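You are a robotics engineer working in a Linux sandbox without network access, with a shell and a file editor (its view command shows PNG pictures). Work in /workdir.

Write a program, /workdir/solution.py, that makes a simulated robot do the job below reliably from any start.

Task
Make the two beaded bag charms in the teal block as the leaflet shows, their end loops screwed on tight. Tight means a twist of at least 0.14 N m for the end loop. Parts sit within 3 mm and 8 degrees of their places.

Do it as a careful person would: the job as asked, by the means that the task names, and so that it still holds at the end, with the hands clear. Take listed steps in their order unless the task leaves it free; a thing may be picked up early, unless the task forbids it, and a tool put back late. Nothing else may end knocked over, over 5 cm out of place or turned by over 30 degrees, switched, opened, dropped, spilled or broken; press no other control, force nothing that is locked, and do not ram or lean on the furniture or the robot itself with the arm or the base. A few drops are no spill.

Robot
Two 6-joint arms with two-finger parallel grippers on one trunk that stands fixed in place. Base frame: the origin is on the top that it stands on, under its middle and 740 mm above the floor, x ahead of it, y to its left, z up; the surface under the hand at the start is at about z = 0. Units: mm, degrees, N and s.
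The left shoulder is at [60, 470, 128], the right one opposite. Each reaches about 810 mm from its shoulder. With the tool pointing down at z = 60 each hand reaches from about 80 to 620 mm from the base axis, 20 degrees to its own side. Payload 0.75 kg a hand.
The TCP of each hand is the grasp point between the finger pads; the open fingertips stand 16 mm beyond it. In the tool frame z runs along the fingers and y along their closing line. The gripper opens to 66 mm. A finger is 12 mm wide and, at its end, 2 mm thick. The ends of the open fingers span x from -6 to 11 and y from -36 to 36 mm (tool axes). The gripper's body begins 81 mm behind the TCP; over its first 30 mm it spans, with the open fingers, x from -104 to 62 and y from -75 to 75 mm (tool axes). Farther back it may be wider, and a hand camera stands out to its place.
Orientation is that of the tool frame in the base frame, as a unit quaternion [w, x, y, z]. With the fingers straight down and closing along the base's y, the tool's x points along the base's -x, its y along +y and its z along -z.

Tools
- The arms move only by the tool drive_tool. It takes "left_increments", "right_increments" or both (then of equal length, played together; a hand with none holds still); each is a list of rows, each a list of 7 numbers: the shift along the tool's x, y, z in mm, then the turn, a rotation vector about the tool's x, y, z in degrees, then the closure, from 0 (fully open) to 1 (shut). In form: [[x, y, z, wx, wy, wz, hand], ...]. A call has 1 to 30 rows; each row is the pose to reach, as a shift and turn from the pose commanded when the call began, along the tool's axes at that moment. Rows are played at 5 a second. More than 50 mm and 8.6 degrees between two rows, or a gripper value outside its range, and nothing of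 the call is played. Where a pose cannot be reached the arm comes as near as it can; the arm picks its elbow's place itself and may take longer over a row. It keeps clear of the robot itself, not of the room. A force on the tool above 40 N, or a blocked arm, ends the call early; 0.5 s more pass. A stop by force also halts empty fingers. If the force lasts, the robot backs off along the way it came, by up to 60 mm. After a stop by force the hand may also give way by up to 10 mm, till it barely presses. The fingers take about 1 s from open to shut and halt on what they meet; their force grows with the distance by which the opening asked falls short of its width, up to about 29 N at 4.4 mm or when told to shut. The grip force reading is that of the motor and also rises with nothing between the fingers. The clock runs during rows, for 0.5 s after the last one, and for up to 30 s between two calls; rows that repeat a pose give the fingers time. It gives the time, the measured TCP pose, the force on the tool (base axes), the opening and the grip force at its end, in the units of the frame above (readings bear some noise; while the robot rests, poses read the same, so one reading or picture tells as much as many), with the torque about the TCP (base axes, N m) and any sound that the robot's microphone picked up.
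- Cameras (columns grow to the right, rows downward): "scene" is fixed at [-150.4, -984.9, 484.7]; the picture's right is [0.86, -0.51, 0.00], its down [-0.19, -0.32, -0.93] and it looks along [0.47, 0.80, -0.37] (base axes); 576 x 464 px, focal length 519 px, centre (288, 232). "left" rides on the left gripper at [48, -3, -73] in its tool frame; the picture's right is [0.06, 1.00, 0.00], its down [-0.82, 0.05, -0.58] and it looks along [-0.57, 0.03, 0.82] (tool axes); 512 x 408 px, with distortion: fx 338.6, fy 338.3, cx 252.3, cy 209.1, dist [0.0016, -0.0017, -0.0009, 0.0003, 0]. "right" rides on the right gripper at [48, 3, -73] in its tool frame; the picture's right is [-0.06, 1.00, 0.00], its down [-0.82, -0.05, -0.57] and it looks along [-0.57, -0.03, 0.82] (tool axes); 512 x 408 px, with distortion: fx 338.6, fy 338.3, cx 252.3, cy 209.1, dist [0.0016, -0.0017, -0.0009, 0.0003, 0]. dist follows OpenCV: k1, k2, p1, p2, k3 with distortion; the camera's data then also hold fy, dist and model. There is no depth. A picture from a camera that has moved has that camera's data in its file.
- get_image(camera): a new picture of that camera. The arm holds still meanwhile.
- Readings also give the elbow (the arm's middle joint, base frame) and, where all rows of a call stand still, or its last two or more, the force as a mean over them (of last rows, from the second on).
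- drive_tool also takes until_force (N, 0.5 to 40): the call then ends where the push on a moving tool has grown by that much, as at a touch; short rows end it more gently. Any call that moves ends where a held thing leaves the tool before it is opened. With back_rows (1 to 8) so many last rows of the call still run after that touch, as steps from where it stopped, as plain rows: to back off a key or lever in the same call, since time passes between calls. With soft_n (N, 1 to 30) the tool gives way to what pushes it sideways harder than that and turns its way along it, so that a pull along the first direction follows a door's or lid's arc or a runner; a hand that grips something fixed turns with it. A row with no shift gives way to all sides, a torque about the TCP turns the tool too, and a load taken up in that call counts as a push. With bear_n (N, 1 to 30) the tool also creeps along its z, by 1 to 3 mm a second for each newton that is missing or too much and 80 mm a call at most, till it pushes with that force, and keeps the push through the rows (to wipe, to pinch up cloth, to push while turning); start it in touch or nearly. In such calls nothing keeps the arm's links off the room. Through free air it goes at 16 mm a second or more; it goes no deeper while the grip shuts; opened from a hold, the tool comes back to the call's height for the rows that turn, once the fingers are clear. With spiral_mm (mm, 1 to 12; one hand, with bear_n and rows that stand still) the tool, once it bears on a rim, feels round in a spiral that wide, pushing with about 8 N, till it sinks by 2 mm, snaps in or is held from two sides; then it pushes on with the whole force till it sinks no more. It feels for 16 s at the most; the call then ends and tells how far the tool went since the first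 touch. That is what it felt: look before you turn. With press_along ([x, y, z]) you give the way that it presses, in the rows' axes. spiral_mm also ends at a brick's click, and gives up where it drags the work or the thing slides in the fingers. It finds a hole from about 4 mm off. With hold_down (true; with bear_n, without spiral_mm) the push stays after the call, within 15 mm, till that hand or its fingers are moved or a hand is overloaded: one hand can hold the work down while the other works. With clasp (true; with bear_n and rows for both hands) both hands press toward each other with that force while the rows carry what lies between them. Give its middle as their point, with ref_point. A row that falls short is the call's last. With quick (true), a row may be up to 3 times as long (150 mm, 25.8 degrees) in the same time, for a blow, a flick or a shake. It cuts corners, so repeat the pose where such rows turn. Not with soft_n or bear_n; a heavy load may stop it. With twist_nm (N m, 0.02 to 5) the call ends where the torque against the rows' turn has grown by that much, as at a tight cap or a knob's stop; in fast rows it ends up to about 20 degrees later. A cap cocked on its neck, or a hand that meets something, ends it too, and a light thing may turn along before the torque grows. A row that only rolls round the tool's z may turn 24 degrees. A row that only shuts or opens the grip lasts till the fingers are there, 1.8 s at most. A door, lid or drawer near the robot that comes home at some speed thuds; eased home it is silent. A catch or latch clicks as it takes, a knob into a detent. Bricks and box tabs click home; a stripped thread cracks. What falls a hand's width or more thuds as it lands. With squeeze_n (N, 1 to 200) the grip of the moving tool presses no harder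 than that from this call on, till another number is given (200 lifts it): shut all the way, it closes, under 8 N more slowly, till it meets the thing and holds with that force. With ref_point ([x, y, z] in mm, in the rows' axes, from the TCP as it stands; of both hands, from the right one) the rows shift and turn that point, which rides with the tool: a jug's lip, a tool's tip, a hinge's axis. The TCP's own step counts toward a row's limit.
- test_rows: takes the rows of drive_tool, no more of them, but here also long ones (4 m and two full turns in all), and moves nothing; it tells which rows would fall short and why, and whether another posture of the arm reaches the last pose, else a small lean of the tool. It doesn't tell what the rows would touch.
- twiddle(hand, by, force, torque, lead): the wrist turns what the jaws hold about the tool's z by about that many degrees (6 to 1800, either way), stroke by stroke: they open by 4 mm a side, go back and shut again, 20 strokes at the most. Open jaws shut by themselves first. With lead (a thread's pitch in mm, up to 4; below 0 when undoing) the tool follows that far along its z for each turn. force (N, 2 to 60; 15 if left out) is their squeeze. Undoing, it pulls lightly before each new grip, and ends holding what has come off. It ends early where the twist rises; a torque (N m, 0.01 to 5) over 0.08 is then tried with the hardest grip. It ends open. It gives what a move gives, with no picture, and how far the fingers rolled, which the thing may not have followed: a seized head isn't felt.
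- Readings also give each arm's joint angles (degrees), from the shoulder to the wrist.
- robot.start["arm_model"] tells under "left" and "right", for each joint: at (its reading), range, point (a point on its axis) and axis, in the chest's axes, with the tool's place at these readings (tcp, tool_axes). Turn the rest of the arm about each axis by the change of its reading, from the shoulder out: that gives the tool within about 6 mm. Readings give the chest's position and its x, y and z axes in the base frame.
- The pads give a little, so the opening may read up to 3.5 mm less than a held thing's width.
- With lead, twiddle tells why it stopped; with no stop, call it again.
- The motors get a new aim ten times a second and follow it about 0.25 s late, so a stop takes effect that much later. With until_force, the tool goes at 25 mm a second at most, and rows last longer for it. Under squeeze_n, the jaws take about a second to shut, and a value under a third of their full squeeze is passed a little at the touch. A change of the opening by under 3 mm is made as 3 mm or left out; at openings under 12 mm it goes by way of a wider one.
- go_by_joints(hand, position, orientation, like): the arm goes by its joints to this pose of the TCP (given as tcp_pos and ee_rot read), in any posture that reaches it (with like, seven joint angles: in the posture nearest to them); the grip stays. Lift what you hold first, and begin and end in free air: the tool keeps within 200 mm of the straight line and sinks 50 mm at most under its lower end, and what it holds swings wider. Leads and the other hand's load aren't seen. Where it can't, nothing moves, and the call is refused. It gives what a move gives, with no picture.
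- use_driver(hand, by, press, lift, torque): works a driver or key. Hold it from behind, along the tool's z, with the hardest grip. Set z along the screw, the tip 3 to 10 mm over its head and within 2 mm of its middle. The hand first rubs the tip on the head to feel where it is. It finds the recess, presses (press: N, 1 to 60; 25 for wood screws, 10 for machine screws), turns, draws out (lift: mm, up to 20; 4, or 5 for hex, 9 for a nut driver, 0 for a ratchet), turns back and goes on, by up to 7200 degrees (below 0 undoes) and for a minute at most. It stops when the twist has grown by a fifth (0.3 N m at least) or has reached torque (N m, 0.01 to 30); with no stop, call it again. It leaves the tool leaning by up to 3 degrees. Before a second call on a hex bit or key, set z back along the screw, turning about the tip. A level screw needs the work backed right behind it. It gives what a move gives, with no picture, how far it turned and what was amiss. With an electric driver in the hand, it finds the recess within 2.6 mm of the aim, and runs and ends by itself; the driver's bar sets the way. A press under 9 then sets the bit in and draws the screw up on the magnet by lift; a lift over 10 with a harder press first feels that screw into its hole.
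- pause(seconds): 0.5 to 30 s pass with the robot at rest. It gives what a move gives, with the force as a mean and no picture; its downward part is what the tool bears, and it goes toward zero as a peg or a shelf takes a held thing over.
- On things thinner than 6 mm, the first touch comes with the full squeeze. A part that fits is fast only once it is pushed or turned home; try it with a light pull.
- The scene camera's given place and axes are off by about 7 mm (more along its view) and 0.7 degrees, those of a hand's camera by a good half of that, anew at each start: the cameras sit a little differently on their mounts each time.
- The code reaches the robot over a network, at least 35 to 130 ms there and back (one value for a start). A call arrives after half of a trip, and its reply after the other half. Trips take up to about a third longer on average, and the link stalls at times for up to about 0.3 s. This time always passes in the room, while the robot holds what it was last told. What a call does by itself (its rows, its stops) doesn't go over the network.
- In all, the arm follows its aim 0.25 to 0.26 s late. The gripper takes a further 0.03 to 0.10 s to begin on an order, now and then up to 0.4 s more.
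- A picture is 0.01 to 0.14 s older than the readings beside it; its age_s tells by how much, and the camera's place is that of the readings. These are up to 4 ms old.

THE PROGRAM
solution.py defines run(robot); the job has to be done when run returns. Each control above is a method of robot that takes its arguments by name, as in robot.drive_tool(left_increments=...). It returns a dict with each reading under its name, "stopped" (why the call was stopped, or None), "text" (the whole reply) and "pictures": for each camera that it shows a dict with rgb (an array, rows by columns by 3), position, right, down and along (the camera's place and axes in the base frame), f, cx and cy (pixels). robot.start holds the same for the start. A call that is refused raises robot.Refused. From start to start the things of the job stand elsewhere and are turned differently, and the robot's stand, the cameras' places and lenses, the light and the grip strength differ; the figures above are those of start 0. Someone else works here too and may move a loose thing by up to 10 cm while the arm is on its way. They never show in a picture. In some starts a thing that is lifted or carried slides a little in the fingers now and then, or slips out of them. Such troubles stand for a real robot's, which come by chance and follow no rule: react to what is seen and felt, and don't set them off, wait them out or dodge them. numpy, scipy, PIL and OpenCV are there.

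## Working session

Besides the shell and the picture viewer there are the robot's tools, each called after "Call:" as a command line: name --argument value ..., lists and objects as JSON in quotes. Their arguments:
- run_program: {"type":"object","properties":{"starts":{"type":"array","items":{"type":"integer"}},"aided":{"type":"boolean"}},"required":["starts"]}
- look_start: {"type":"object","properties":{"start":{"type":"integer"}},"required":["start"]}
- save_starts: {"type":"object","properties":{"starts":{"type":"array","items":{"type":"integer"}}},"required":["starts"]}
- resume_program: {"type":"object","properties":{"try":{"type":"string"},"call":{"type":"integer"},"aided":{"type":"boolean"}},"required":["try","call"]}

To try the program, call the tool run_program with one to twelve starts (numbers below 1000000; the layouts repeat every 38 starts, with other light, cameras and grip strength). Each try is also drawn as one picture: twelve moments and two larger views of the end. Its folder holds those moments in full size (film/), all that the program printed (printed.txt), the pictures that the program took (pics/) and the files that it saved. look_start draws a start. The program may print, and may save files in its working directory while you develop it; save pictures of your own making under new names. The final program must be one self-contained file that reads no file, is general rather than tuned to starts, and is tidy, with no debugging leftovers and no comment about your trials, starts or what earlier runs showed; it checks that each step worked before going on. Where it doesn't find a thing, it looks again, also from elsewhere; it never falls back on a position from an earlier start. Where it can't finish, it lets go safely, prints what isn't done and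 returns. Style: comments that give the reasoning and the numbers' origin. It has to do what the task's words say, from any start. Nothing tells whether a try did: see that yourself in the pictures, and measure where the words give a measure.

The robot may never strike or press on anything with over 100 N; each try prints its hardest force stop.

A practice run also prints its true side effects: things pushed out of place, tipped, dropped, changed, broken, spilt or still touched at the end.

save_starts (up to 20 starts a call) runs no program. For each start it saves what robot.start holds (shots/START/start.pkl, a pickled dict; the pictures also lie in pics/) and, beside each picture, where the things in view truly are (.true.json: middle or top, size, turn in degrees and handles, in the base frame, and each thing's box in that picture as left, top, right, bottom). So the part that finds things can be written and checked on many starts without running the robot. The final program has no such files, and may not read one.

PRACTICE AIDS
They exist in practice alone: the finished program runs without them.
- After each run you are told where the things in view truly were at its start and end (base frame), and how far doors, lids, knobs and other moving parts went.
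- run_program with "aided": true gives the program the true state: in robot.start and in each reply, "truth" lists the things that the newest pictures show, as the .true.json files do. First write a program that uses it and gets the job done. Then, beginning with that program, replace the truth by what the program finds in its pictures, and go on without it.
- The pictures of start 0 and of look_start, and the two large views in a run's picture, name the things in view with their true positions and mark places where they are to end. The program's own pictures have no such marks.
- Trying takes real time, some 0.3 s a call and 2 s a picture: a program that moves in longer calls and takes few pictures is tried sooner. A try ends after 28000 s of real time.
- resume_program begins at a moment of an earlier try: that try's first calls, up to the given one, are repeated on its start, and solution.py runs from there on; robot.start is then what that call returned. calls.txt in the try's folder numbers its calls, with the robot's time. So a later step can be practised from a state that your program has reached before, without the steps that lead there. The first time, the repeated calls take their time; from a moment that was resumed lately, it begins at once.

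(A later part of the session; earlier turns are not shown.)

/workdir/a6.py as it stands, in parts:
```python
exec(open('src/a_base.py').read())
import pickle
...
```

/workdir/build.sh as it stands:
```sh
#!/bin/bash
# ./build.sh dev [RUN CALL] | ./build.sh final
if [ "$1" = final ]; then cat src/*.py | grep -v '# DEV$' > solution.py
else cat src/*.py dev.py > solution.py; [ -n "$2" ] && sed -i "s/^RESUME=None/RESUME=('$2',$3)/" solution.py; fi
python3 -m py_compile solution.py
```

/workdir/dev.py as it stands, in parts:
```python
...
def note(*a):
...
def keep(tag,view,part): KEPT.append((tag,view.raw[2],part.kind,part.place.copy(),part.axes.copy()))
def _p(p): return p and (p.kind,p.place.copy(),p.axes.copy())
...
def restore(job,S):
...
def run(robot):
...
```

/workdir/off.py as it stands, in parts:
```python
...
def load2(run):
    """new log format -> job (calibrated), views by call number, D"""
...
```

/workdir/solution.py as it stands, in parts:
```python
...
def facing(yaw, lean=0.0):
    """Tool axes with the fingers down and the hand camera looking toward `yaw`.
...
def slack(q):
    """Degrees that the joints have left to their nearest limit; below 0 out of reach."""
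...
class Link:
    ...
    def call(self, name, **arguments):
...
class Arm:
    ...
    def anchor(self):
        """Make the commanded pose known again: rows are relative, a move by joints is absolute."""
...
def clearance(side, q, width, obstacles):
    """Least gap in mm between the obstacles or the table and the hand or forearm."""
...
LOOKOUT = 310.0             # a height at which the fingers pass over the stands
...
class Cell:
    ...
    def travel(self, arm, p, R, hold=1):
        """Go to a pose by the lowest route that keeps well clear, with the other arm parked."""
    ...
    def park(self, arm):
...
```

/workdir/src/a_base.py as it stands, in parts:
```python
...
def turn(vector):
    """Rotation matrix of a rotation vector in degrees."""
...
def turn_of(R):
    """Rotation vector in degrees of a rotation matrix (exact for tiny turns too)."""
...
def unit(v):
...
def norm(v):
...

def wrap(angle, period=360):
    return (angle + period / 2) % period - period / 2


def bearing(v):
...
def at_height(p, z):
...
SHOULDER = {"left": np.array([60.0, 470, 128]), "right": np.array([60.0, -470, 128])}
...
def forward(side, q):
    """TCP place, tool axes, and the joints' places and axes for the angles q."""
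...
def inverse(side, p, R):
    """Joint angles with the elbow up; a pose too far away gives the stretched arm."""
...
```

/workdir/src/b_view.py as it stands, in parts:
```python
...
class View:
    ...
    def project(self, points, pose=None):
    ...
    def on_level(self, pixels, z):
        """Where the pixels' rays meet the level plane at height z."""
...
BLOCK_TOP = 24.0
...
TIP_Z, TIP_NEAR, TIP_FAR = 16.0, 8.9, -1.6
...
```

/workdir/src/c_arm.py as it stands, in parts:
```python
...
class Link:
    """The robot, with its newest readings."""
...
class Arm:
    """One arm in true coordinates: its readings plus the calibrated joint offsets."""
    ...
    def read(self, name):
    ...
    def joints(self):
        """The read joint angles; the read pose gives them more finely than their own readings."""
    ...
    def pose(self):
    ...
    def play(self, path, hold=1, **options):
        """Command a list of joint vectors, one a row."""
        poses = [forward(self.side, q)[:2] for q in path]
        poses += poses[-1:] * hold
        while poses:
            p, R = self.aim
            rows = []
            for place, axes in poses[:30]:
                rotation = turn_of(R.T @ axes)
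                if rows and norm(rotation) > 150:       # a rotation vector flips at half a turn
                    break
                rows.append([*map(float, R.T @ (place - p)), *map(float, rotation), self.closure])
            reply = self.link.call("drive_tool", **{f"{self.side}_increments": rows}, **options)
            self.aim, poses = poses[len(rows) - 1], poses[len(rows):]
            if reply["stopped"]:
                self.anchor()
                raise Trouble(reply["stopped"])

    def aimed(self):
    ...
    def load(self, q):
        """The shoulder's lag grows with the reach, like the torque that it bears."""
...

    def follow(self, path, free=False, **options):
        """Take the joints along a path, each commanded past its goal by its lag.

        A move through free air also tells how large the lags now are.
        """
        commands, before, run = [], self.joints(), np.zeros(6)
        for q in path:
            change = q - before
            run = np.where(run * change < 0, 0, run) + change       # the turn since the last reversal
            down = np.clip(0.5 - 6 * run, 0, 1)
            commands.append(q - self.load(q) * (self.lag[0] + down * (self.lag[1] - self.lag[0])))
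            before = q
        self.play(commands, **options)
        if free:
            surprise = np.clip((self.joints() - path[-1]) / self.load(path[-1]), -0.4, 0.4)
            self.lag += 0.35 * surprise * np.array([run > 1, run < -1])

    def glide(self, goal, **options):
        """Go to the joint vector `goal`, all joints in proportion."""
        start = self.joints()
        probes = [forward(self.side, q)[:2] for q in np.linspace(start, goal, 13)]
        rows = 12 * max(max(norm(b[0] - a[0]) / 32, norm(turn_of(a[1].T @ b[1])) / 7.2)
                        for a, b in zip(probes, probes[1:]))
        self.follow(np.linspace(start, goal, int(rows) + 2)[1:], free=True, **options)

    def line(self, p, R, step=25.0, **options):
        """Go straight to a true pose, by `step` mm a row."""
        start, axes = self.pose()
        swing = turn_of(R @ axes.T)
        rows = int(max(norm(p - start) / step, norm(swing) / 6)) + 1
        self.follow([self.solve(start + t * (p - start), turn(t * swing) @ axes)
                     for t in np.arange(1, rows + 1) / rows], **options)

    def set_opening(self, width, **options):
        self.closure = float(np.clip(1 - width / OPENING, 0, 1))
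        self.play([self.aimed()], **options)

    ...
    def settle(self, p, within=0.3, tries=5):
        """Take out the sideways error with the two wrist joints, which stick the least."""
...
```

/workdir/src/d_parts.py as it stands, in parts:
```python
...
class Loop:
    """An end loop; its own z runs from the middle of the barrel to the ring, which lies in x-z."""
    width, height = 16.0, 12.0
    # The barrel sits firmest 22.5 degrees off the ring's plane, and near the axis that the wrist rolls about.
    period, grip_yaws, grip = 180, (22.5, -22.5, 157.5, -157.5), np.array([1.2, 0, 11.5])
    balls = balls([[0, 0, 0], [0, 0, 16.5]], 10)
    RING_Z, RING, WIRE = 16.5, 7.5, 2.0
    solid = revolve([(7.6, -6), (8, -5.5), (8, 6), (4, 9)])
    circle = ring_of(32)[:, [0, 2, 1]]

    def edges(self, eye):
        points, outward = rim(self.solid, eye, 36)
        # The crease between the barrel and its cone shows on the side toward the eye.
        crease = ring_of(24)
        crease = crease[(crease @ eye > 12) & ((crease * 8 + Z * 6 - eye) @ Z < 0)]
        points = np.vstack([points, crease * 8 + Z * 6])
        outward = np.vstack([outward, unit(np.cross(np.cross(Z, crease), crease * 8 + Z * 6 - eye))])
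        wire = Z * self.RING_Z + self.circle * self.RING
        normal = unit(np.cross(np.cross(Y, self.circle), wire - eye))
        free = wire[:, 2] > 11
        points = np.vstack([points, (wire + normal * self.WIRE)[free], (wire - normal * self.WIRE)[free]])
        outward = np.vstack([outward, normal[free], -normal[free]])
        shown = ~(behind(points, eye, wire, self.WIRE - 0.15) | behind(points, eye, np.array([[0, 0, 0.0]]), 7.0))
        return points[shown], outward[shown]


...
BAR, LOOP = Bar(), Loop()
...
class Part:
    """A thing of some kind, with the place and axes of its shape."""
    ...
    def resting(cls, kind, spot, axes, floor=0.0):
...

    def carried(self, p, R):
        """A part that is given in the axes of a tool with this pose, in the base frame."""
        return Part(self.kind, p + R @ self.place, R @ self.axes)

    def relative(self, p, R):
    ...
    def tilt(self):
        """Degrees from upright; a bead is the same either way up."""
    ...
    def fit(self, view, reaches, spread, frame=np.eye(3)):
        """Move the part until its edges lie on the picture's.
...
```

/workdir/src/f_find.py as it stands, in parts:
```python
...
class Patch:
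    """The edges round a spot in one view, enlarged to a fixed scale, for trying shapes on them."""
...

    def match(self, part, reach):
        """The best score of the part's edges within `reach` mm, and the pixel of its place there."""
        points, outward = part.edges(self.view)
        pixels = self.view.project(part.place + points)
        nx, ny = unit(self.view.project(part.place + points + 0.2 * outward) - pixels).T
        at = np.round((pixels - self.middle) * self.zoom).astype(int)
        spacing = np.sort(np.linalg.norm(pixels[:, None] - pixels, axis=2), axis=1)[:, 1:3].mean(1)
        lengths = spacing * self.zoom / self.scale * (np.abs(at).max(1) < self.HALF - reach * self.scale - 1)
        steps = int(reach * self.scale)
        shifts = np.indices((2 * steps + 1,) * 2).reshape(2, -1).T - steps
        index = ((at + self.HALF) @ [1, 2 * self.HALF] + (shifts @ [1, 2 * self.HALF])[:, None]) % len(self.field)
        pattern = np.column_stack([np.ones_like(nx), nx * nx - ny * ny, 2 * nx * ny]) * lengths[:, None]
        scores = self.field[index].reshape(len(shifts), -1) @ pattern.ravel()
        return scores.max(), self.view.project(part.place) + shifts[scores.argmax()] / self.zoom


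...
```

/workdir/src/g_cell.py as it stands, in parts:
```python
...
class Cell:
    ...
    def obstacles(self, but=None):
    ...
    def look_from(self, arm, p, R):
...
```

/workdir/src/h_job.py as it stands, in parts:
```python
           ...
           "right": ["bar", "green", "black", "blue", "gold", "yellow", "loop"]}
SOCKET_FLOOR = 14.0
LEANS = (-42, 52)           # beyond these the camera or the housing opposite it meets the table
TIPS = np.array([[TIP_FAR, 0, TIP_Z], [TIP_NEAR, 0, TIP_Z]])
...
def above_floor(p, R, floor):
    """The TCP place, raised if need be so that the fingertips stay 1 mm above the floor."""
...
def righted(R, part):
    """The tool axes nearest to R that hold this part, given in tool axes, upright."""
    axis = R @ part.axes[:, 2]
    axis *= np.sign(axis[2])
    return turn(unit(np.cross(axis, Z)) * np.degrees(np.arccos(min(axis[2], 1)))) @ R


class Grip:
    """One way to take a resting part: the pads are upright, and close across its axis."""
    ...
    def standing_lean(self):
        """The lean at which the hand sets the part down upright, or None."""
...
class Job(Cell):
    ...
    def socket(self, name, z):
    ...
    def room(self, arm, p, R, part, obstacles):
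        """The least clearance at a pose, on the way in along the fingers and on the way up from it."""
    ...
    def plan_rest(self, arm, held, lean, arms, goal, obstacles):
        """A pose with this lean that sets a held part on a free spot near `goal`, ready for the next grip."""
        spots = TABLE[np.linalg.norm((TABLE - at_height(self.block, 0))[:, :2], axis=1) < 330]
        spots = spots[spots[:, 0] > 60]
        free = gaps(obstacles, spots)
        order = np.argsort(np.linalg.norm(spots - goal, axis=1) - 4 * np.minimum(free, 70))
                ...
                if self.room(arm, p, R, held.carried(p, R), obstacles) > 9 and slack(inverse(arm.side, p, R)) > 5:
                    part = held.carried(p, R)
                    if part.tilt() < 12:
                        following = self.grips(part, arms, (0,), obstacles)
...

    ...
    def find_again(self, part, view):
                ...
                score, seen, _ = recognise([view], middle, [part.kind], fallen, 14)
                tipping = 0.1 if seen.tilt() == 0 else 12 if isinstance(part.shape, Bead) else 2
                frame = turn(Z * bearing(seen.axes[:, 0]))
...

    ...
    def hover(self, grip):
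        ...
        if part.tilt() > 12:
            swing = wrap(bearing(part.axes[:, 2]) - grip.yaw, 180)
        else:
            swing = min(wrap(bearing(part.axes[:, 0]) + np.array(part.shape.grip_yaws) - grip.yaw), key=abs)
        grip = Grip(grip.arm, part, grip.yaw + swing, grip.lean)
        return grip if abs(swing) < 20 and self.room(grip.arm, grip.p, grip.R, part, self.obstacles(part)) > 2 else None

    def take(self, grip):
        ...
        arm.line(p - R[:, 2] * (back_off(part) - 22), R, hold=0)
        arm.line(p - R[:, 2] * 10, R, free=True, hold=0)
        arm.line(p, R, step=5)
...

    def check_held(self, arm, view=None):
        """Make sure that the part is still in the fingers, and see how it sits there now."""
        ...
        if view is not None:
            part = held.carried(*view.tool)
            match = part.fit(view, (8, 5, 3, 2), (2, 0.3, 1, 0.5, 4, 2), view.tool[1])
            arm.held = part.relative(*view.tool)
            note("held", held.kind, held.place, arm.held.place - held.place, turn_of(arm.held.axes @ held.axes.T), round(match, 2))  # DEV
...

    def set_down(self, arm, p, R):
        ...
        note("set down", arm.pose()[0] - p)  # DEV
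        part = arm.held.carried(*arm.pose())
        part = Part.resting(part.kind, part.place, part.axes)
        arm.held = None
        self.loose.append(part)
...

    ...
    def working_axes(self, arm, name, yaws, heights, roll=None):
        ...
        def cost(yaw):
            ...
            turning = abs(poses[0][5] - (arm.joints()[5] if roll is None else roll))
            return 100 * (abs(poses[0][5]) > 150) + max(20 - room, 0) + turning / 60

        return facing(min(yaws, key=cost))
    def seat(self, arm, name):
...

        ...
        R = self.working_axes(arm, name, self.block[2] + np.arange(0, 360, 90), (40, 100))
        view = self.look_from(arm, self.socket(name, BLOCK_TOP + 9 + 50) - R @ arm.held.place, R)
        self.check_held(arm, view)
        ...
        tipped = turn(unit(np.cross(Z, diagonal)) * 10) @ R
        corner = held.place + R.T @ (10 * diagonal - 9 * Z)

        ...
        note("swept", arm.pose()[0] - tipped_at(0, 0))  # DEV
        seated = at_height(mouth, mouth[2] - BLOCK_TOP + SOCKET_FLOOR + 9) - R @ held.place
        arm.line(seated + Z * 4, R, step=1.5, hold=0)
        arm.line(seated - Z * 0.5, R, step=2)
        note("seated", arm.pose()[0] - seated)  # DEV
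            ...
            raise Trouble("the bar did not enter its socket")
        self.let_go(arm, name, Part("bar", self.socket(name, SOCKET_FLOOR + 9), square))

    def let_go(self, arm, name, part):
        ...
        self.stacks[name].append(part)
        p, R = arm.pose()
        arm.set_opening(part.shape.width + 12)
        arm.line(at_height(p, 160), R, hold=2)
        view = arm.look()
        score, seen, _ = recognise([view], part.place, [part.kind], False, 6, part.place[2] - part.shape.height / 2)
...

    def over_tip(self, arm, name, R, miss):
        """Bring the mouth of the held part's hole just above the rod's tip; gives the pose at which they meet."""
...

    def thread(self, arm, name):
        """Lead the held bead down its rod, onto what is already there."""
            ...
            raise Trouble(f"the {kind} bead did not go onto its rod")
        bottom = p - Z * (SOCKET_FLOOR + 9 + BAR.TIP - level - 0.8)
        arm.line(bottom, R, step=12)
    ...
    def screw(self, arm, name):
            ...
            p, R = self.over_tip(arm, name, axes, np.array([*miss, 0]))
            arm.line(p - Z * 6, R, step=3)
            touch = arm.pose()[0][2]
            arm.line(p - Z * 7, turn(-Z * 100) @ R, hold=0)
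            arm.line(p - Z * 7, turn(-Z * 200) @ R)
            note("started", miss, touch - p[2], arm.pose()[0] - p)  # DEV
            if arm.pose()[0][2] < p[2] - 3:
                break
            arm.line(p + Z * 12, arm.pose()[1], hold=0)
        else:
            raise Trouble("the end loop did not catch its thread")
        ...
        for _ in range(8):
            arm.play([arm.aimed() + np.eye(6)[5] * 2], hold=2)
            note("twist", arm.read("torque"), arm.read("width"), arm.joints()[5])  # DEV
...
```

View /workdir/tmp/k.png

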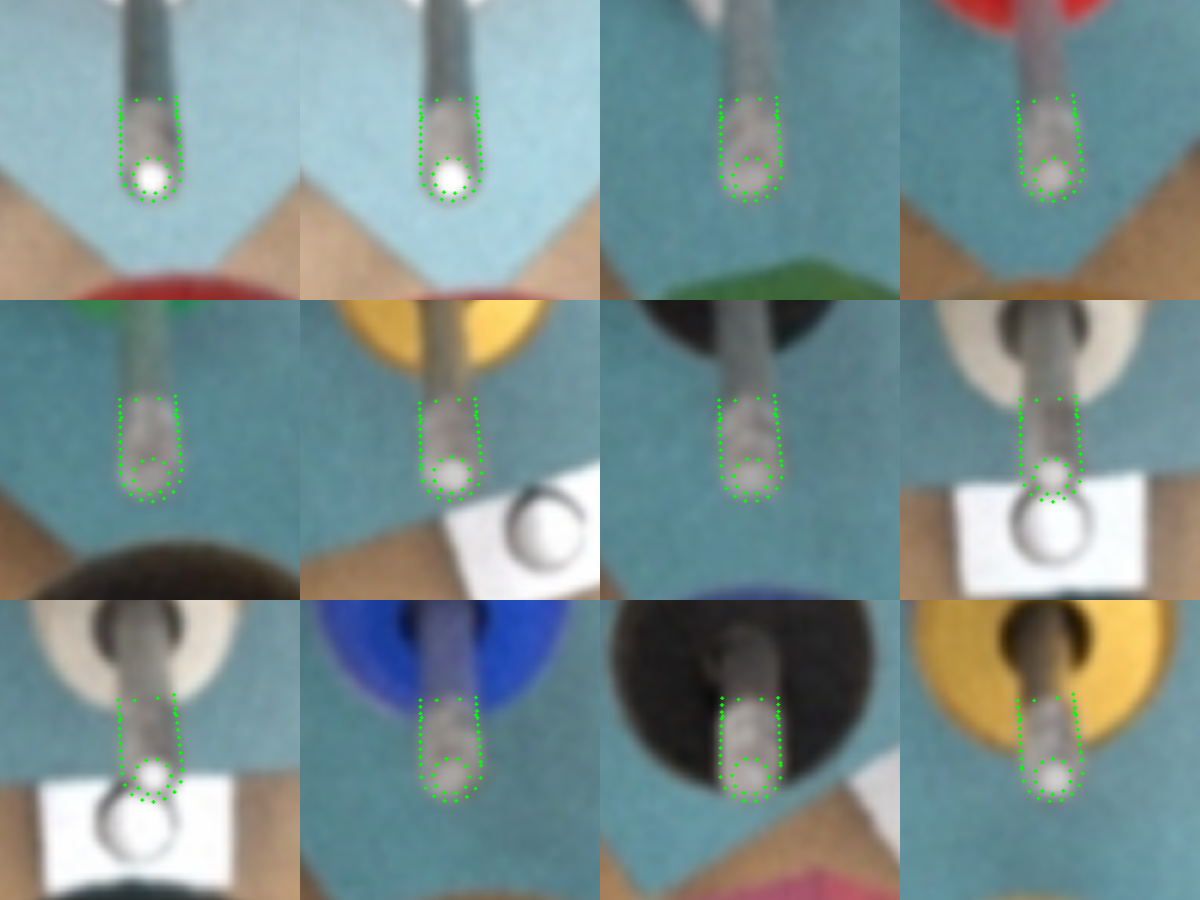

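```bash
cd /workdir && python3 - <<'E'
s=open('src/c_arm.py').read()
s=s.replace('''        """Command a list of joint vectors, one a row."""
        poses = [forward(self.side, q)[:2] for q in path]
        poses += poses[-1:] * hold
''','''        """Command a list of joint vectors, one a row unless a step is longer than a row may be."""
        poses = [self.aim]
        for before, q in zip([self.aimed(), *path], path):
            p, R = forward(self.side, q)[:2]
            pieces = int(max(norm(p - poses[-1][0]) / 45, norm(turn_of(poses[-1][1].T @ R)) / 7.8)) + 1
            poses += [forward(self.side, step)[:2] for step in np.linspace(before, q, pieces + 1)[1:]]
        poses = poses[1:] + poses[-1:] * hold
''')
s=s.replace('''    def follow(self, path, free=False, **options):''','''    def follow(self, path, learn=0.0, **options):''')
s=s.replace('''        A move through free air also tells how large the lags now are.
''','''        A move through free air also tells how large the lags now are; `learn` is the share of that which is kept.
''')
s=s.replace('''        if free:
            surprise = np.clip((self.joints() - path[-1]) / self.load(path[-1]), -0.4, 0.4)
            self.lag += 0.35 * surprise * np.array([run > 1, run < -1])
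''','''        surprise = np.clip((self.joints() - path[-1]) / self.load(path[-1]), -0.4, 0.4)
        self.lag += learn * surprise * np.array([run > 0.5, run < -0.5])
''').replace("[1:], free=True, **options)","[1:], learn=0.3, **options)")
open('src/c_arm.py','w').write(s)

s=open('src/f_find.py').read()
s=s.replace('''    def match(self, part, reach):
        """The best score of the part's edges within `reach` mm, and the pixel of its place there."""''','''    def match(self, part, reach, toll=0.0):
        """The best score of the part's edges within `reach` mm, and the pixel of its place there.

        A shift by the whole reach costs `toll` points.
        """''')
s=s.replace("@ pattern.ravel()\n","@ pattern.ravel()\n        scores -= toll * np.sum(shifts ** 2, 1) / steps ** 2\n")
open('src/f_find.py','w').write(s)

s=open('src/h_job.py').read()
s=s.replace("free=True","learn=0.8")
s=s.replace("SOCKET_FLOOR = 14.0\n","FOOT_Z = 24.0               # the middle of a seated bar's foot: the sockets are 10 mm deep\nTIP_HEIGHT = FOOT_Z + BAR.TIP\n")
s=s.replace("tipping = 0.1 if seen.tilt() == 0 else 12 if isinstance(part.shape, Bead) else 2","tipping = 12 if seen.tilt() and isinstance(part.shape, Bead) else 0.05")
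s=s.replace("self.socket(name, BLOCK_TOP + 9 + 50)","self.socket(name, BLOCK_TOP + 60)").replace("(10 * diagonal - 9 * Z)","(10 * diagonal - 10 * Z)")
s=s.replace("seated = at_height(mouth, mouth[2] - BLOCK_TOP + SOCKET_FLOOR + 9) - R @ held.place","seated = above_floor(mouth + Z * (FOOT_Z - BLOCK_TOP) - R @ held.place, R, mouth[2] + 0.5)")
s=s.replace("arm.line(seated - Z * 0.5, R, step=2)","arm.line(seated, R, step=2)")
s=s.replace("self.socket(name, SOCKET_FLOOR + 9), square","self.socket(name, FOOT_Z), square")
s=s.replace("(SOCKET_FLOOR + 9 + BAR.TIP - level - 0.8)","(TIP_HEIGHT - level - 0.8)")
a=s.index("    def over_tip"); b=s.index("    def thread")
s=s[:a]+'''    def find_tip(self, view, name, reach):
        """Where a view shows the tip of a socket's rod, and how well it matches."""
        rod, tip = Part("rod", self.socket(name, FOOT_Z), np.eye(3)), self.socket(name, TIP_HEIGHT)
        score, pixel = Patch(view, tip, 5).match(rod, reach, toll=2)
        rod.place = view.on_level(view.project(tip) + pixel - view.project(rod.place), TIP_HEIGHT) - Z * BAR.TIP
        match = rod.fit(view, (1.5, 1.5), (0.4, 0.4, 0.05, 0.05, 0.05, 0.05))
        note("rod", view.tool[1].T @ (rod.place + Z * BAR.TIP - tip), round(score, 1), round(match, 2))  # DEV
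        keep("rod", view, rod)  # DEV
        return rod.place + Z * BAR.TIP, score

    def over_tip(self, arm, name, R, miss):
        """Bring the mouth of the held part's hole just above the rod's tip; gives the pose at which they meet."""
        lower = Z * arm.held.shape.height / 2
        view = self.look_from(arm, self.socket(name, TIP_HEIGHT + 38) + lower - R @ arm.held.place, R)
        self.check_held(arm, view)
        tip, _ = self.find_tip(view, name, 3.5)
        if arm.held.carried(*view.tool).tilt() > 4:
            R = righted(R, arm.held)
        meeting = tip + lower - R @ (arm.held.place + miss)
        arm.line(meeting + Z * 10, R, step=12, learn=0.8, hold=0)
        arm.line(meeting + Z * 3, R, step=4)
        first = arm.pose()[0] - meeting  # DEV
        arm.settle(meeting)
        note("over", first, arm.pose()[0] - meeting)  # DEV
        p, R = arm.pose()
        return at_height(p, meeting[2]), R

'''+s[b:]
s=s.replace('''            arm.line(p - Z * 6, R, step=3)
            touch = arm.pose()[0][2]
            arm.line(p - Z * 7, turn(-Z * 100) @ R, hold=0)
            arm.line(p - Z * 7, turn(-Z * 200) @ R)
            note("started", miss, touch - p[2], arm.pose()[0] - p)  # DEV
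            if arm.pose()[0][2] < p[2] - 3:
                break
            arm.line(p + Z * 12, arm.pose()[1], hold=0)
''','''            arm.line(p - Z * 7, R, step=3)
            note("touch", miss, arm.pose()[0] - p, arm.read("contact_force"))  # DEV
            for _ in range(5):  # DEV
                arm.roll(45)
                note("started", arm.pose()[0] - p, arm.read("contact_force"), arm.read("torque"), arm.link.readings["text"].split("\\n")[:2])  # DEV
            if arm.pose()[0][2] < p[2] - 3:
                break
            arm.roll(-225)
            arm.line(p + Z * 12, R, hold=0)
''')
s=s.replace('''        p, R = arm.pose()
        arm.set_opening(24)
        arm.line(p + Z * 0.5, R)
''','''        p = self.socket(name, TIP_HEIGHT + TIP_Z - 1)
        arm.set_opening(26)
        arm.line(p, R)
        arm.settle(p)
        note("centred", arm.pose()[0] - p)  # DEV
''')
s=s.replace("arm.play([arm.aimed() + np.eye(6)[5] * 2], hold=2)","arm.roll(2, hold=2)")
s=s.replace('''            return 100 * (abs(poses[0][5]) > 150) + max(20 - room, 0) + turning / 60
''','''            # Looking toward the other socket, the camera has the plain top of the block behind the rod.
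            astray = max(abs(wrap(yaw - bearing(self.socket(name, 0) - at_height(self.block, 0)) - 180)) - 50, 0)
            return 100 * (abs(poses[0][5]) > 150) + max(20 - room, 0) + (turning + astray) / 60
''')
open('src/h_job.py','w').write(s)
s=open('src/c_arm.py').read()
s=s.replace('''    def set_opening(self''','''    def roll(self, angle, **options):
        """Turn the last joint alone, clockwise as the hand sees it; the other joints keep their push."""
        self.play([self.aimed() + np.eye(6)[5] * angle], **options)

    def set_opening(self''')
open('src/c_arm.py','w').write(s)
E
./build.sh dev 017_start0 469
```

```text
(no output)
```

Call:
resume_program --try "017_start0" --call 469 --aided true

```text
start 0: the program ran to its end; ended at 796 s after 27 calls; force stops 0; side effects: none; picture: runs/018_start0/film.png
truly, at the start (base frame, mm): charm bar middle [219.0, 107.0, 49.0], turned -88.0 degrees; round bead middle [173.0, -36.0, 9.0], turned -100.0 degrees; long bead middle [278.0, 166.0, 10.0], turned -123.0 degrees; flat bead middle [361.0, -310.0, 5.0], turned -46.0 degrees; faceted bead middle [369.0, -97.0, 8.0], turned -19.0 degrees; charm bar middle [392.0, -177.0, 49.0], turned -47.0 degrees; faceted bead middle [277.0, -346.0, 8.0], turned 76.0 degrees; flat bead middle [164.0, 125.0, 5.0], turned -96.0 degrees; round bead middle [223.0, 203.0, 9.0], turned -134.0 degrees; long bead middle [85.0, -139.0, 10.0], turned -104.0 degrees; end loop middle [340.0, -186.0, 8.0], turned -139.0 degrees; end loop middle [242.0, -265.0, 8.0], turned -22.0 degrees; leaflet middle [543.0, -41.0, 133.0], turned -95.0 degrees; bead pattern card middle [490.0, -496.0, 133.0], turned -66.0 degrees; round stone middle [270.0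, 505.0, 8.0], turned -90.0 degrees
truly, at the end (base frame, mm): flat bead middle [259.0, -132.0, 80.0], turned 90.0 degrees; flat bead middle [260.0, -132.0, 53.0], turned 1.0 degrees; faceted bead middle [260.0, -48.0, 98.0], turned 0.0 degrees; charm bar middle [260.0, -132.0, 63.0], turned -90.0 degrees; faceted bead middle [259.0, -132.0, 42.0], turned 106.0 degrees; round bead middle [260.0, -132.0, 67.0], turned -86.0 degrees; long bead middle [259.0, -133.0, 95.0], turned -126.0 degrees; end loop middle [348.0, 5.0, 7.0], turned -124.0 degrees; end loop middle [242.0, -265.0, 8.0], turned -22.0 degrees; leaflet middle [543.0, -41.0, 133.0], turned -95.0 degrees; round stone middle [270.0, 505.0, 8.0], turned -90.0 degrees; oval stone middle [205.0, 510.0, 8.0], turned -65.0 degrees
FAILED GiveUp('the loop could not be put in its place')
troubles: ['484 624 TROUBLE no way to move the loop', '486 656 TROUBLE no way to move the loop', '488 689 TROUBLE no way to move the loop', '490 716 TROUBLE no way to move the loop', '492 743 TROUBLE no way to move the loop', '494 770 TROUBLE no way to move the loop']
```

```bash
cd /workdir && head -9 runs/018_start0/notes.txt | cut -c1-200; cat > t1.py <<'E'
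from off import *
exec(open('dev.py').read().split('def _p(p)')[1].split('_put=Job.put')[0].join(['def _p(p)','']))
job,V,D=load2('018_start0')
for S in (D['states'][469],D['end']):
  restore(job,S)
  for part in job.loose:
    obs=job.obstacles(part); print(part.place,part.tilt(),bearing(part.axes[:,2]))
    for arm in job.arms:
        for yaw in bearing(part.axes[:,2])+np.array([0,180]):
            print(arm.side,round(yaw),[(l,round(job.room(arm,(g:=Grip(arm,part,yaw,l)).p,g.R,part,obs)),g.standing_lean()) for l in (50,-40)], inverse(arm.side,(g:=Grip(arm,part,yaw,50)).p,g.R).round(),inverse(arm.side,(g:=Grip(arm,part,yaw,-40)).p,g.R).round())
E
python3 t1.py; python3 k.py 018_start0 hover,gripped,held all 28 375
```

```text
469 606 == PUT loop left
469 606 fetch loop left right [ 350.1 -195.4    8. ] 312 0 6.0 [368.1  -2.   21. ]
472 612 again loop [ 349.8 -194.8    8. ] [-0.3  0.6 -0. ] 90 66 0.72 0.07
475 615 down loop [ 0.1  0.2 -0.4]
476 616 gripped 15.1 28.7
480 620 held loop [ 3.5  0.  12.2] [-1.8 -0.   2. ] [ 0.2 -4.9  2.5] 0.57
482 622 set down [-0.  -0.4 -1.7]
484 624 TROUBLE no way to move the loop
486 656 TROUBLE no way to move the loop
[ 350.06 -195.38    8.  ] 90.0 132.0
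left 132 [(50, -99, None), (-40, -19, np.float64(50.0))] [-63.  77.  11. -18. 139. 157.] [-71.  65.  31.  20.  48. 149.]
left 312 [(50, -19, np.float64(-40.0)), (-40, -99, None)] [-72.  59.  47.  36.  31. -47.] [-64.  76.  11. -13. 131. -21.]
right 132 [(50, -8, None), (-40, -19, np.float64(50.0))] [  21.   32.  102.   48.   76. -135.] [ 63.  29. 101. -39.  71. -49.]
right 312 [(50, -19, np.float64(-40.0)), (-40, -8, None)] [ 65.  33. 100. -46.  78. 136.] [ 24.  28. 103.  41.  69.  50.]
[ 244.8  -255.72    8.  ] 90.0 -108.00000000000001
left -108 [(50, -99, None), (-40, -99, np.float64(50.0))] [-68.  77.  11. -37.  56.  51.] [-81.  76.  11.  22. 127.  35.]
left 72 [(50, -99, np.float64(-40.0)), (-40, -99, None)] [ -81.   78.   11.   29.  134. -141.] [ -69.   75.   11.  -27.   63. -135.]
right -108 [(50, -99, None), (-40, 17, np.float64(50.0))] [ 57.  33.  99. -11.  97. 169.] [ 30.  -7. 159.  98.  26.  47.]
right 72 [(50, 15, np.float64(-40.0)), (-40, -22, None)] [  24.   -2.  163.  116.   39. -157.] [ 57.  27. 104. -10.  88. -11.]
[ 244.8  -255.72    8.  ] 90.0 -108.00000000000001
left -108 [(50, -99, None), (-40, -99, np.float64(50.0))] [-68.  77.  11. -37.  56.  51.] [-81.  76.  11.  22. 127.  35.]
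left 72 [(50, -99, np.float64(-40.0)), (-40, -99, None)] [ -81.   78.   11.   29.  134. -141.] [ -69.   75.   11.  -27.   63. -135.]
right -108 [(50, -99, None), (-40, 17, np.float64(50.0))] [ 57.  33.  99. -11.  97. 169.] [ 30.  -7. 159.  98.  26.  47.]
right 72 [(50, 15, np.float64(-40.0)), (-40, -22, None)] [  24.   -2.  163.  116.   39. -157.] [ 57.  27. 104. -10.  88. -11.]
[365.04  -0.51   8.48] 94.82785810364794 144.35662279828662
left 144 [(50, -99, None), (-40, 13, None)] [-52.  77.  11. -19. 139. 154.] [-64.  30.  99.  52.  23. 108.]
left 324 [(50, 8, None), (-40, -99, None)] [ -65.   30.  105.   91.   22. -111.] [-53.  75.  11. -15. 131. -23.]
right 144 [(50, -25, None), (-40, 13, None)] [  41.   59.   48.   48.   90. -111.] [ 71.  60.  42. -38.  92. -70.]
right 324 [(50, -99, None), (-40, -30, None)] [ 73.  64.  38. -47.  96. 111.] [43. 56. 50. 39. 86. 71.]
3
```

View /workdir/tmp/k.png

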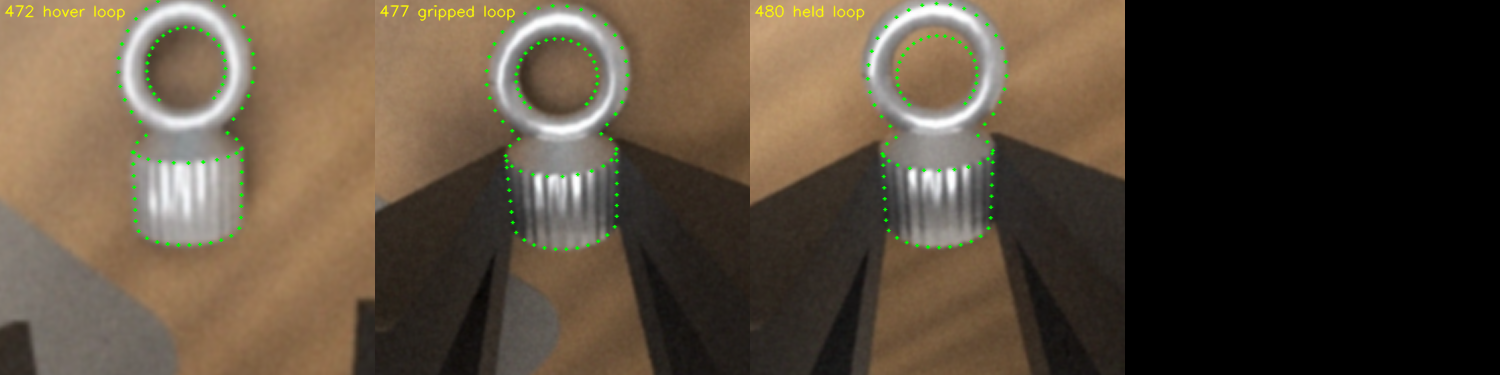

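```bash
cd /workdir && python3 - <<'E'
s=open('src/d_parts.py').read()
s=s.replace('''    def carried(self, p, R):''','''    def settled(self):
        """The part as it rests on the table when it is let go just above it: upright or on its side."""
        axis = self.axes[:, 2]
        level = Z * np.sign(axis[2]) if self.tilt() < 35 else unit(at_height(axis, 0))
        return Part.resting(self.kind, self.place, swing(axis, level) @ self.axes)

    def carried(self, p, R):''')
s=s.replace("RING_Z, RING, WIRE = 16.5, 7.5, 2.0","RING_Z, RING, WIRE = 16.5, 7.5, 1.7")
open('src/d_parts.py','w').write(s)
s=open('src/a_base.py').read()
s=s.replace('''def wrap(''','''def swing(a, b):
    """The least rotation that takes the unit vector a to b."""
    return turn(unit(np.cross(a, b)) * np.degrees(np.arccos(np.clip(a @ b, -1, 1))))


def wrap(''')
open('src/a_base.py','w').write(s)
s=open('src/c_arm.py').read()
s=s.replace("swing = turn_of(R @ axes.T)","rotation = turn_of(R @ axes.T)").replace("norm(swing) / 6","norm(rotation) / 6").replace("turn(t * swing)","turn(t * rotation)")
open('src/c_arm.py','w').write(s)
s=open('src/h_job.py').read()
s=s.replace('''    axis *= np.sign(axis[2])
    return turn(unit(np.cross(axis, Z)) * np.degrees(np.arccos(min(axis[2], 1)))) @ R
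''','''    return swing(axis * np.sign(axis[2]), Z) @ R
''')
s=s.replace("swing = wrap(","change = wrap(").replace("swing = min(","change = min(").replace("grip.yaw + swing","grip.yaw + change").replace("abs(swing)","abs(change)")
s=s.replace('''        part = arm.held.carried(*arm.pose())
        part = Part.resting(part.kind, part.place, part.axes)
''','''        part = arm.held.carried(*arm.pose()).settled()
''')
s=s.replace('''                    part = held.carried(p, R)
                    if part.tilt() < 12:''','''                    part = held.carried(p, R).settled()
                    if part.tilt() < 12:''')
s=s.replace('''            part = held.carried(*view.tool)
            match = part.fit(view, (8, 5, 3, 2), (2, 0.3, 1, 0.5, 4, 2), view.tool[1])
''','''            part, slid = held.carried(*view.tool), held.carried(*view.tool)
            match = part.fit(view, (5, 3, 2), (1.5, 0.3, 0.15, 0.2, 0.3, 1), view.tool[1])
            better = slid.fit(view, (12, 8, 5, 3, 2), (3, 0.3, 2, 0.5, 8, 2), view.tool[1])
            note("  slid?", slid.relative(*view.tool).place - held.place, turn_of(slid.relative(*view.tool).axes @ held.axes.T), round(better, 2))  # DEV
            if better > match + 0.12:
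                part = slid
''')
open('src/h_job.py','w').write(s)
E
./build.sh dev 017_start0 469
```

```text
(no output)
```

Call:
resume_program --try "017_start0" --call 469 --aided true

```text
start 0: the program ran to its end; ended at 694 s after 63 calls; force stops 0; side effects: none; picture: runs/019_start0/film.png
truly, at the start (base frame, mm): charm bar middle [219.0, 107.0, 49.0], turned -88.0 degrees; round bead middle [173.0, -36.0, 9.0], turned -100.0 degrees; long bead middle [278.0, 166.0, 10.0], turned -123.0 degrees; flat bead middle [361.0, -310.0, 5.0], turned -46.0 degrees; faceted bead middle [369.0, -97.0, 8.0], turned -19.0 degrees; charm bar middle [392.0, -177.0, 49.0], turned -47.0 degrees; faceted bead middle [277.0, -346.0, 8.0], turned 76.0 degrees; flat bead middle [164.0, 125.0, 5.0], turned -96.0 degrees; round bead middle [223.0, 203.0, 9.0], turned -134.0 degrees; long bead middle [85.0, -139.0, 10.0], turned -104.0 degrees; end loop middle [340.0, -186.0, 8.0], turned -139.0 degrees; end loop middle [242.0, -265.0, 8.0], turned -22.0 degrees; leaflet middle [543.0, -41.0, 133.0], turned -95.0 degrees; bead pattern card middle [490.0, -496.0, 133.0], turned -66.0 degrees; round stone middle [270.0, 505.0, 8.0], turned -90.0 degrees
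truly, at the end (base frame, mm): charm bar middle [260.0, -48.0, 63.0], turned 0.0 degrees; round bead middle [260.0, -48.0, 43.0], turned -116.0 degrees; flat bead middle [259.0, -132.0, 80.0], turned 90.0 degrees; long bead middle [261.0, -48.0, 71.0], turned -28.0 degrees; flat bead middle [260.0, -132.0, 53.0], turned 1.0 degrees; faceted bead middle [261.0, -48.0, 98.0], turned 1.0 degrees; charm bar middle [260.0, -132.0, 63.0], turned -90.0 degrees; faceted bead middle [259.0, -132.0, 42.0], turned 106.0 degrees; flat bead middle [261.0, -48.0, 86.0], turned 3.0 degrees; round bead middle [260.0, -132.0, 67.0], turned -86.0 degrees; flat bead middle [260.0, -47.0, 57.0], turned -104.0 degrees; long bead middle [259.0, -133.0, 95.0], turned -126.0 degrees; end loop middle [260.0, -47.0, 123.0], turned 113.0 degrees; end loop middle [242.0, -265.0, 8.0], turned -22.0 degrees; leaflet middle [543.0, -41.0, 133.0], turned -95.0 degrees; round stone middle [270.0, 505.0, 8.0], turned -90.0 degrees
FAILED Refused('row 1 steps farther than a row can; nothing moved')
troubles: []
```

```bash
cd /workdir && cut -c1-260 runs/019_start0/notes.txt
```

```text
469 606 == PUT loop left
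469 606 fetch loop left right [ 350.1 -195.4    8. ] 312 0 6.0 [368.1  -2.   21. ]
472 612 again loop [ 349.9 -194.8    8. ] [-0.2  0.6 -0. ] 90 70 0.89 0.09
475 615 down loop [ 0.3 -0.3 -0.6]
476 616 gripped 15.1 29.0
480 620   slid? [-0.8 -0.   0.5] [-0.3 -2.2  2.1] 0.67
480 620 held loop [ 4.1  0.  11.8] [-0.4  0.2  0.1] [-0.  -0.1  1.3] 0.61
482 622 set down [-1.7 -0.7 -0.1]
484 626 fetch loop left right [362.9  -0.5   8. ] 146 -40 14.8 [142.4 -82.2  17.2]
489 636 again loop [364.8   1.5   8. ] [ 1.9  2.1 -0. ] 90 57 0.95 0.06
492 639 down loop [-1.2  2.6  1.7]
493 640 gripped 14.2 28.8
499 650   slid? [-1.2 -0.2  1.8] [-0.6  0.6 -1.7] 0.84
499 650 held loop [ 3.9  0.  15.9] [-0.5 -0.3  0.5] [-0.2  0.4 -1.7] 0.8
501 652 set down [ 1.7 -0.8 -0.2]
503 654 fetch loop left right [141.1 -73.9   6. ] -294 0 5.5 None
507 661 again loop [140.7 -76.6   6. ] [-0.4 -2.6 -0. ] 0 30 0.65 0.13
510 664 down loop [-2.3 -0.3 -0.2]
511 665 gripped 14.2 29.1
516 672   slid? [-1.3 -0.   0.5] [-0.1  1.9  4.7] 0.74
516 672 held loop [-0.2  0.  10.7] [-1.1 -0.1 -0.1] [-0.1  0.3  2.8] 0.62
516 672 rod [ 0.7 -0.5  0. ] 8.6 0.72
523 678 over [-2.2  0.5  2.8] [ 1.5 -0.   2.4]
524 680 touch (0, 0) [-0.1  1.9 -5.6] [1.5, 3.3, 11.5]
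525 682 started [-0.4  0.9 -5.9] [-1.2, -0.9, 8.4] [0.0, 0.1, 0.02] ['t: 681.5', 'left_tcp_pos: [239.8, 438.5, 309.4]']
526 684 started [-1.7  1.3 -6. ] [-0.5, -0.9, 7.2] [-0.02, 0.07, 0.03] ['t: 683.5', 'left_tcp_pos: [239.8, 438.5, 309.4]']
527 685 started [-2.   1.6 -6.1] [0.7, 2.2, 9.4] [-0.24, 0.15, 0.01] ['t: 685.4', 'left_tcp_pos: [239.8, 438.5, 309.4]']
528 687 started [-1.8  1.3 -6.3] [0.2, 0.5, 5.6] [-0.12, 0.06, 0.04] ['t: 687.4', 'left_tcp_pos: [239.8, 438.5, 309.4]']
529 689 started [-1.9  1.3 -6.5] [0.7, 2.1, 8.6] [-0.26, 0.2, -0.01] ['t: 689.3', 'left_tcp_pos: [239.8, 438.5, 309.4]']
531 694 Traceback (most recent call last):
  File "solution.py", line 1702, in run
    try: job.make_charms(); print('done',CALLS[0])
         ~~~~~~~~~~~~~~~^^
  File "solution.py", line 1647, in make_charms
    self.put(kind, name)
    ~~~~~~~~^^^^^^^^^^^^
  File "solution.py", line 1686, in _put2
    STATES[CALLS[0]]=state(self); note('== PUT',kind,name); _put(self,kind,name)
                                                            ~~~~^^^^^^^^^^^^^^^^
  File "solution.py", line 1635, in put
    {"bar": self.seat, "loop": self.screw}.get(kind, self.thread)(arm, name)
    ~~~~~~~~~~~~~~~~~~~~~~~~~~~~~~~~~~~~~~~~~~~~~~~~~~~~~~~~~~~~~^^^^^^^^^^^
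  File "solution.py", line 1595, in screw
    arm.settle(p)
    ~~~~~~~~~~^^^
  File "solution.py", line 504, in settle
    self.follow([q + step + extra * (extra * step > 0)], hold=0)
    ~~~~~~~~~~~^^^^^^^^^^^^^^^^^^^^^^^^^^^^^^^^^^^^^^^^^^^^^^^^^
  File "solution.py", line 456, in follow
    self.play(commands, **options)
    ~~~~~~~~~^^^^^^^^^^^^^^^^^^^^^
  File "solution.py", line 431, in play
    reply = self.link.call("drive_tool", **{f"{self.side}_increments": rows}, **options)
  File "solution.py", line 1660, in _logged
    r=_call(self,name,**a); CALLS[0]+=1
  File "solution.py", line 353, in call
    reply = getattr(self.robot, name)(**arguments)
           ~~~~~~~~~~~~^^
Refused: row 1 steps farther than a row can; nothing moved
```

```bash
cd /workdir && cat > t5.py <<'E'
from off import *
def rows(run):
    D=pickle.load(open(f'runs/{run}/log.pkl','rb')); T=D['trace']; out=[]
    class Rb: pass
    Rb.start=D['start']; link=Link(Rb); arms=[Arm(link,s) for s in SHOULDER]; prev=[None,None]; pa=[None,None]
    for (c,n,r,_),(_,_,_,aim) in zip(T,T[1:]):
        link.readings=r
        for i,a in enumerate(arms):
            q=a.joints(); cmd=inverse(a.side,*aim[i])
            if prev[i] is not None and n=='drive_tool' and np.abs(q-prev[i]).max()>0.5: out.append((i,c,q,cmd,q-prev[i],cmd-pa[i],a.read('width'),forward(a.side,q)[0][2]))
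            prev[i]=q; pa[i]=cmd
    return out
def feats(side,q):
    p,R,P,A=forward(side,q)
    lev=lambda v: np.cross(v,-Z)@A.T     # torque about each axis
    return np.array([lev(P[2]-P[1])*(np.arange(6)<=1),lev(P[4]-P[2])*(np.arange(6)<=2),lev(R[:,2]*100),lev(R[:,0]*100)]).T/100
if __name__=='__main__':
  for runs in (['017_start0','019_start0'],['017_start2']):
    Rr=sum((rows(r) for r in runs),[])
    for arm in (0,1):
        S=[r for r in Rr if r[0]==arm and r[7]>45]
        if len(S)<25: continue
        print(runs,arm,len(S))
        for j in range(6):
            U=[r for r in S if abs(r[4][j])>1.5]
            F=np.array([[1,np.sign(r[4][j]),*feats(list(SHOULDER)[arm],r[2])[j]] for r in U]); y=np.array([r[2][j]-r[3][j] for r in U])
            F=np.column_stack([F,F[:,1]*np.abs(F[:,2]+F[:,3])*(j in(1,2))])
            f=least_squares(lambda x:np.r_[F@x-y,0.02*x],np.zeros(F.shape[1]),loss='cauchy',f_scale=.08); e=F@f.x-y
            print('  ',j,len(U),f.x.round(3),'mad %.3f p90 %.2f'%(np.median(np.abs(e)),np.percentile(np.abs(e),90)))
E
python3 - <<'E'
import subprocess
print(subprocess.run('cd /workdir && sed -i "s/^if __name__/np.set_printoptions(precision=3)\\nif __name__/" t5.py && python3 t5.py',shell=True,capture_output=True,text=True).stdout)
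E
```

```text
['017_start0', '019_start0'] 0 31
   0 20 [-0.07  -0.042  0.     0.     0.     0.     0.   ] mad 0.122 p90 0.25
   1 27 [ 1.494  0.249  0.178 -0.303  0.962  0.035 -0.231] mad 0.051 p90 0.34
   2 30 [ 1.049 -2.389 -0.    -0.171  0.621  0.151  0.678] mad 0.110 p90 0.90
   3 11 [ 0.009 -0.155  0.     0.    -0.487 -0.133  0.   ] mad 0.030 p90 0.21
   4 29 [-0.162 -0.297  0.    -0.     0.536 -0.213  0.   ] mad 0.158 p90 0.67
   5 22 [-0.078 -0.247  0.     0.     0.    -2.178  0.   ] mad 0.132 p90 0.42
['017_start0', '019_start0'] 1 245
   0 62 [ 0.021 -0.117  0.     0.     0.     0.     0.   ] mad 0.126 p90 0.30
   1 138 [-0.154  0.137  0.346  0.243  0.22   0.037 -0.21 ] mad 0.168 p90 0.68
   2 188 [ 0.628 -0.831  0.    -0.142  0.213 -0.025  0.12 ] mad 0.245 p90 0.97
   3 28 [-0.137 -0.146  0.     0.     0.72   0.022  0.   ] mad 0.097 p90 0.28
   4 194 [ 0.055 -0.252  0.     0.     0.847 -0.14   0.   ] mad 0.192 p90 0.64
   5 87 [-0.032 -0.164  0.     0.     0.    -1.319  0.   ] mad 0.149 p90 0.42
['017_start2'] 0 36
   0 22 [-0.087 -0.053  0.     0.     0.     0.     0.   ] mad 0.080 p90 0.24
   1 27 [ 1.405  0.277  0.24  -0.259  1.124 -0.085 -0.23 ] mad 0.052 p90 0.43
   2 34 [-2.586  0.031 -0.     1.065  0.625  0.059 -0.166] mad 0.125 p90 0.64
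   3 18 [ 0.049 -0.234 -0.     0.     1.103  0.28   0.   ] mad 0.060 p90 0.19
   4 34 [-0.136 -0.234 -0.    -0.    -1.146 -0.089  0.   ] mad 0.109 p90 0.55
   5 26 [-0.08  -0.198  0.     0.     0.    -0.744  0.   ] mad 0.062 p90 0.22
```

```bash
cd /workdir && cat > e11.py <<'E'

import pickle
def note(*a): pass
def run(robot):
    job=Job(robot); rng=np.random.default_rng(1); out=[]
    for arm in job.arms:
        p,R=arm.pose(); arm.line(at_height(p,LOOKOUT),R,hold=0); job.park(arm); arm.anchor()
    for arm in job.arms:
        side=np.sign(SHOULDER[arm.side][1]); n=0
        while n<32:
            p=np.array([rng.uniform(120,300),side*rng.uniform(-40,420),rng.uniform(150,260)]); R=facing(rng.uniform(0,360),rng.choice([0,0,rng.uniform(-50,55)]))
            q=inverse(arm.side,p,R)
            if slack(q)<4 or clearance(arm.side,q,66,job.fixed)<70 or forward(arm.side,q)[2][4,0]>360 or abs(q[5]-arm.joints()[5])>120: continue
            n+=1; job.travel(arm,p,R,hold=0)
            for k in range(3):
                d=rng.choice([-1,1],6)
                if k==1: d=-last
                last=d; speed=rng.choice([2,6])
                arm.play([q-3*d]*2+list(np.linspace(q-3*d,q,speed+1)[1:]),hold=1); a=arm.joints()
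                b=None
                if k==2: job.link.call('pause',seconds=1.5); b=arm.joints()
                out.append((arm.side,q,d,speed,a,b))
        job.park(arm)
    pickle.dump(out,open('lag.pkl','wb'))
E
cat src/*.py e11.py > solution.py
```

```text
(no output)
```

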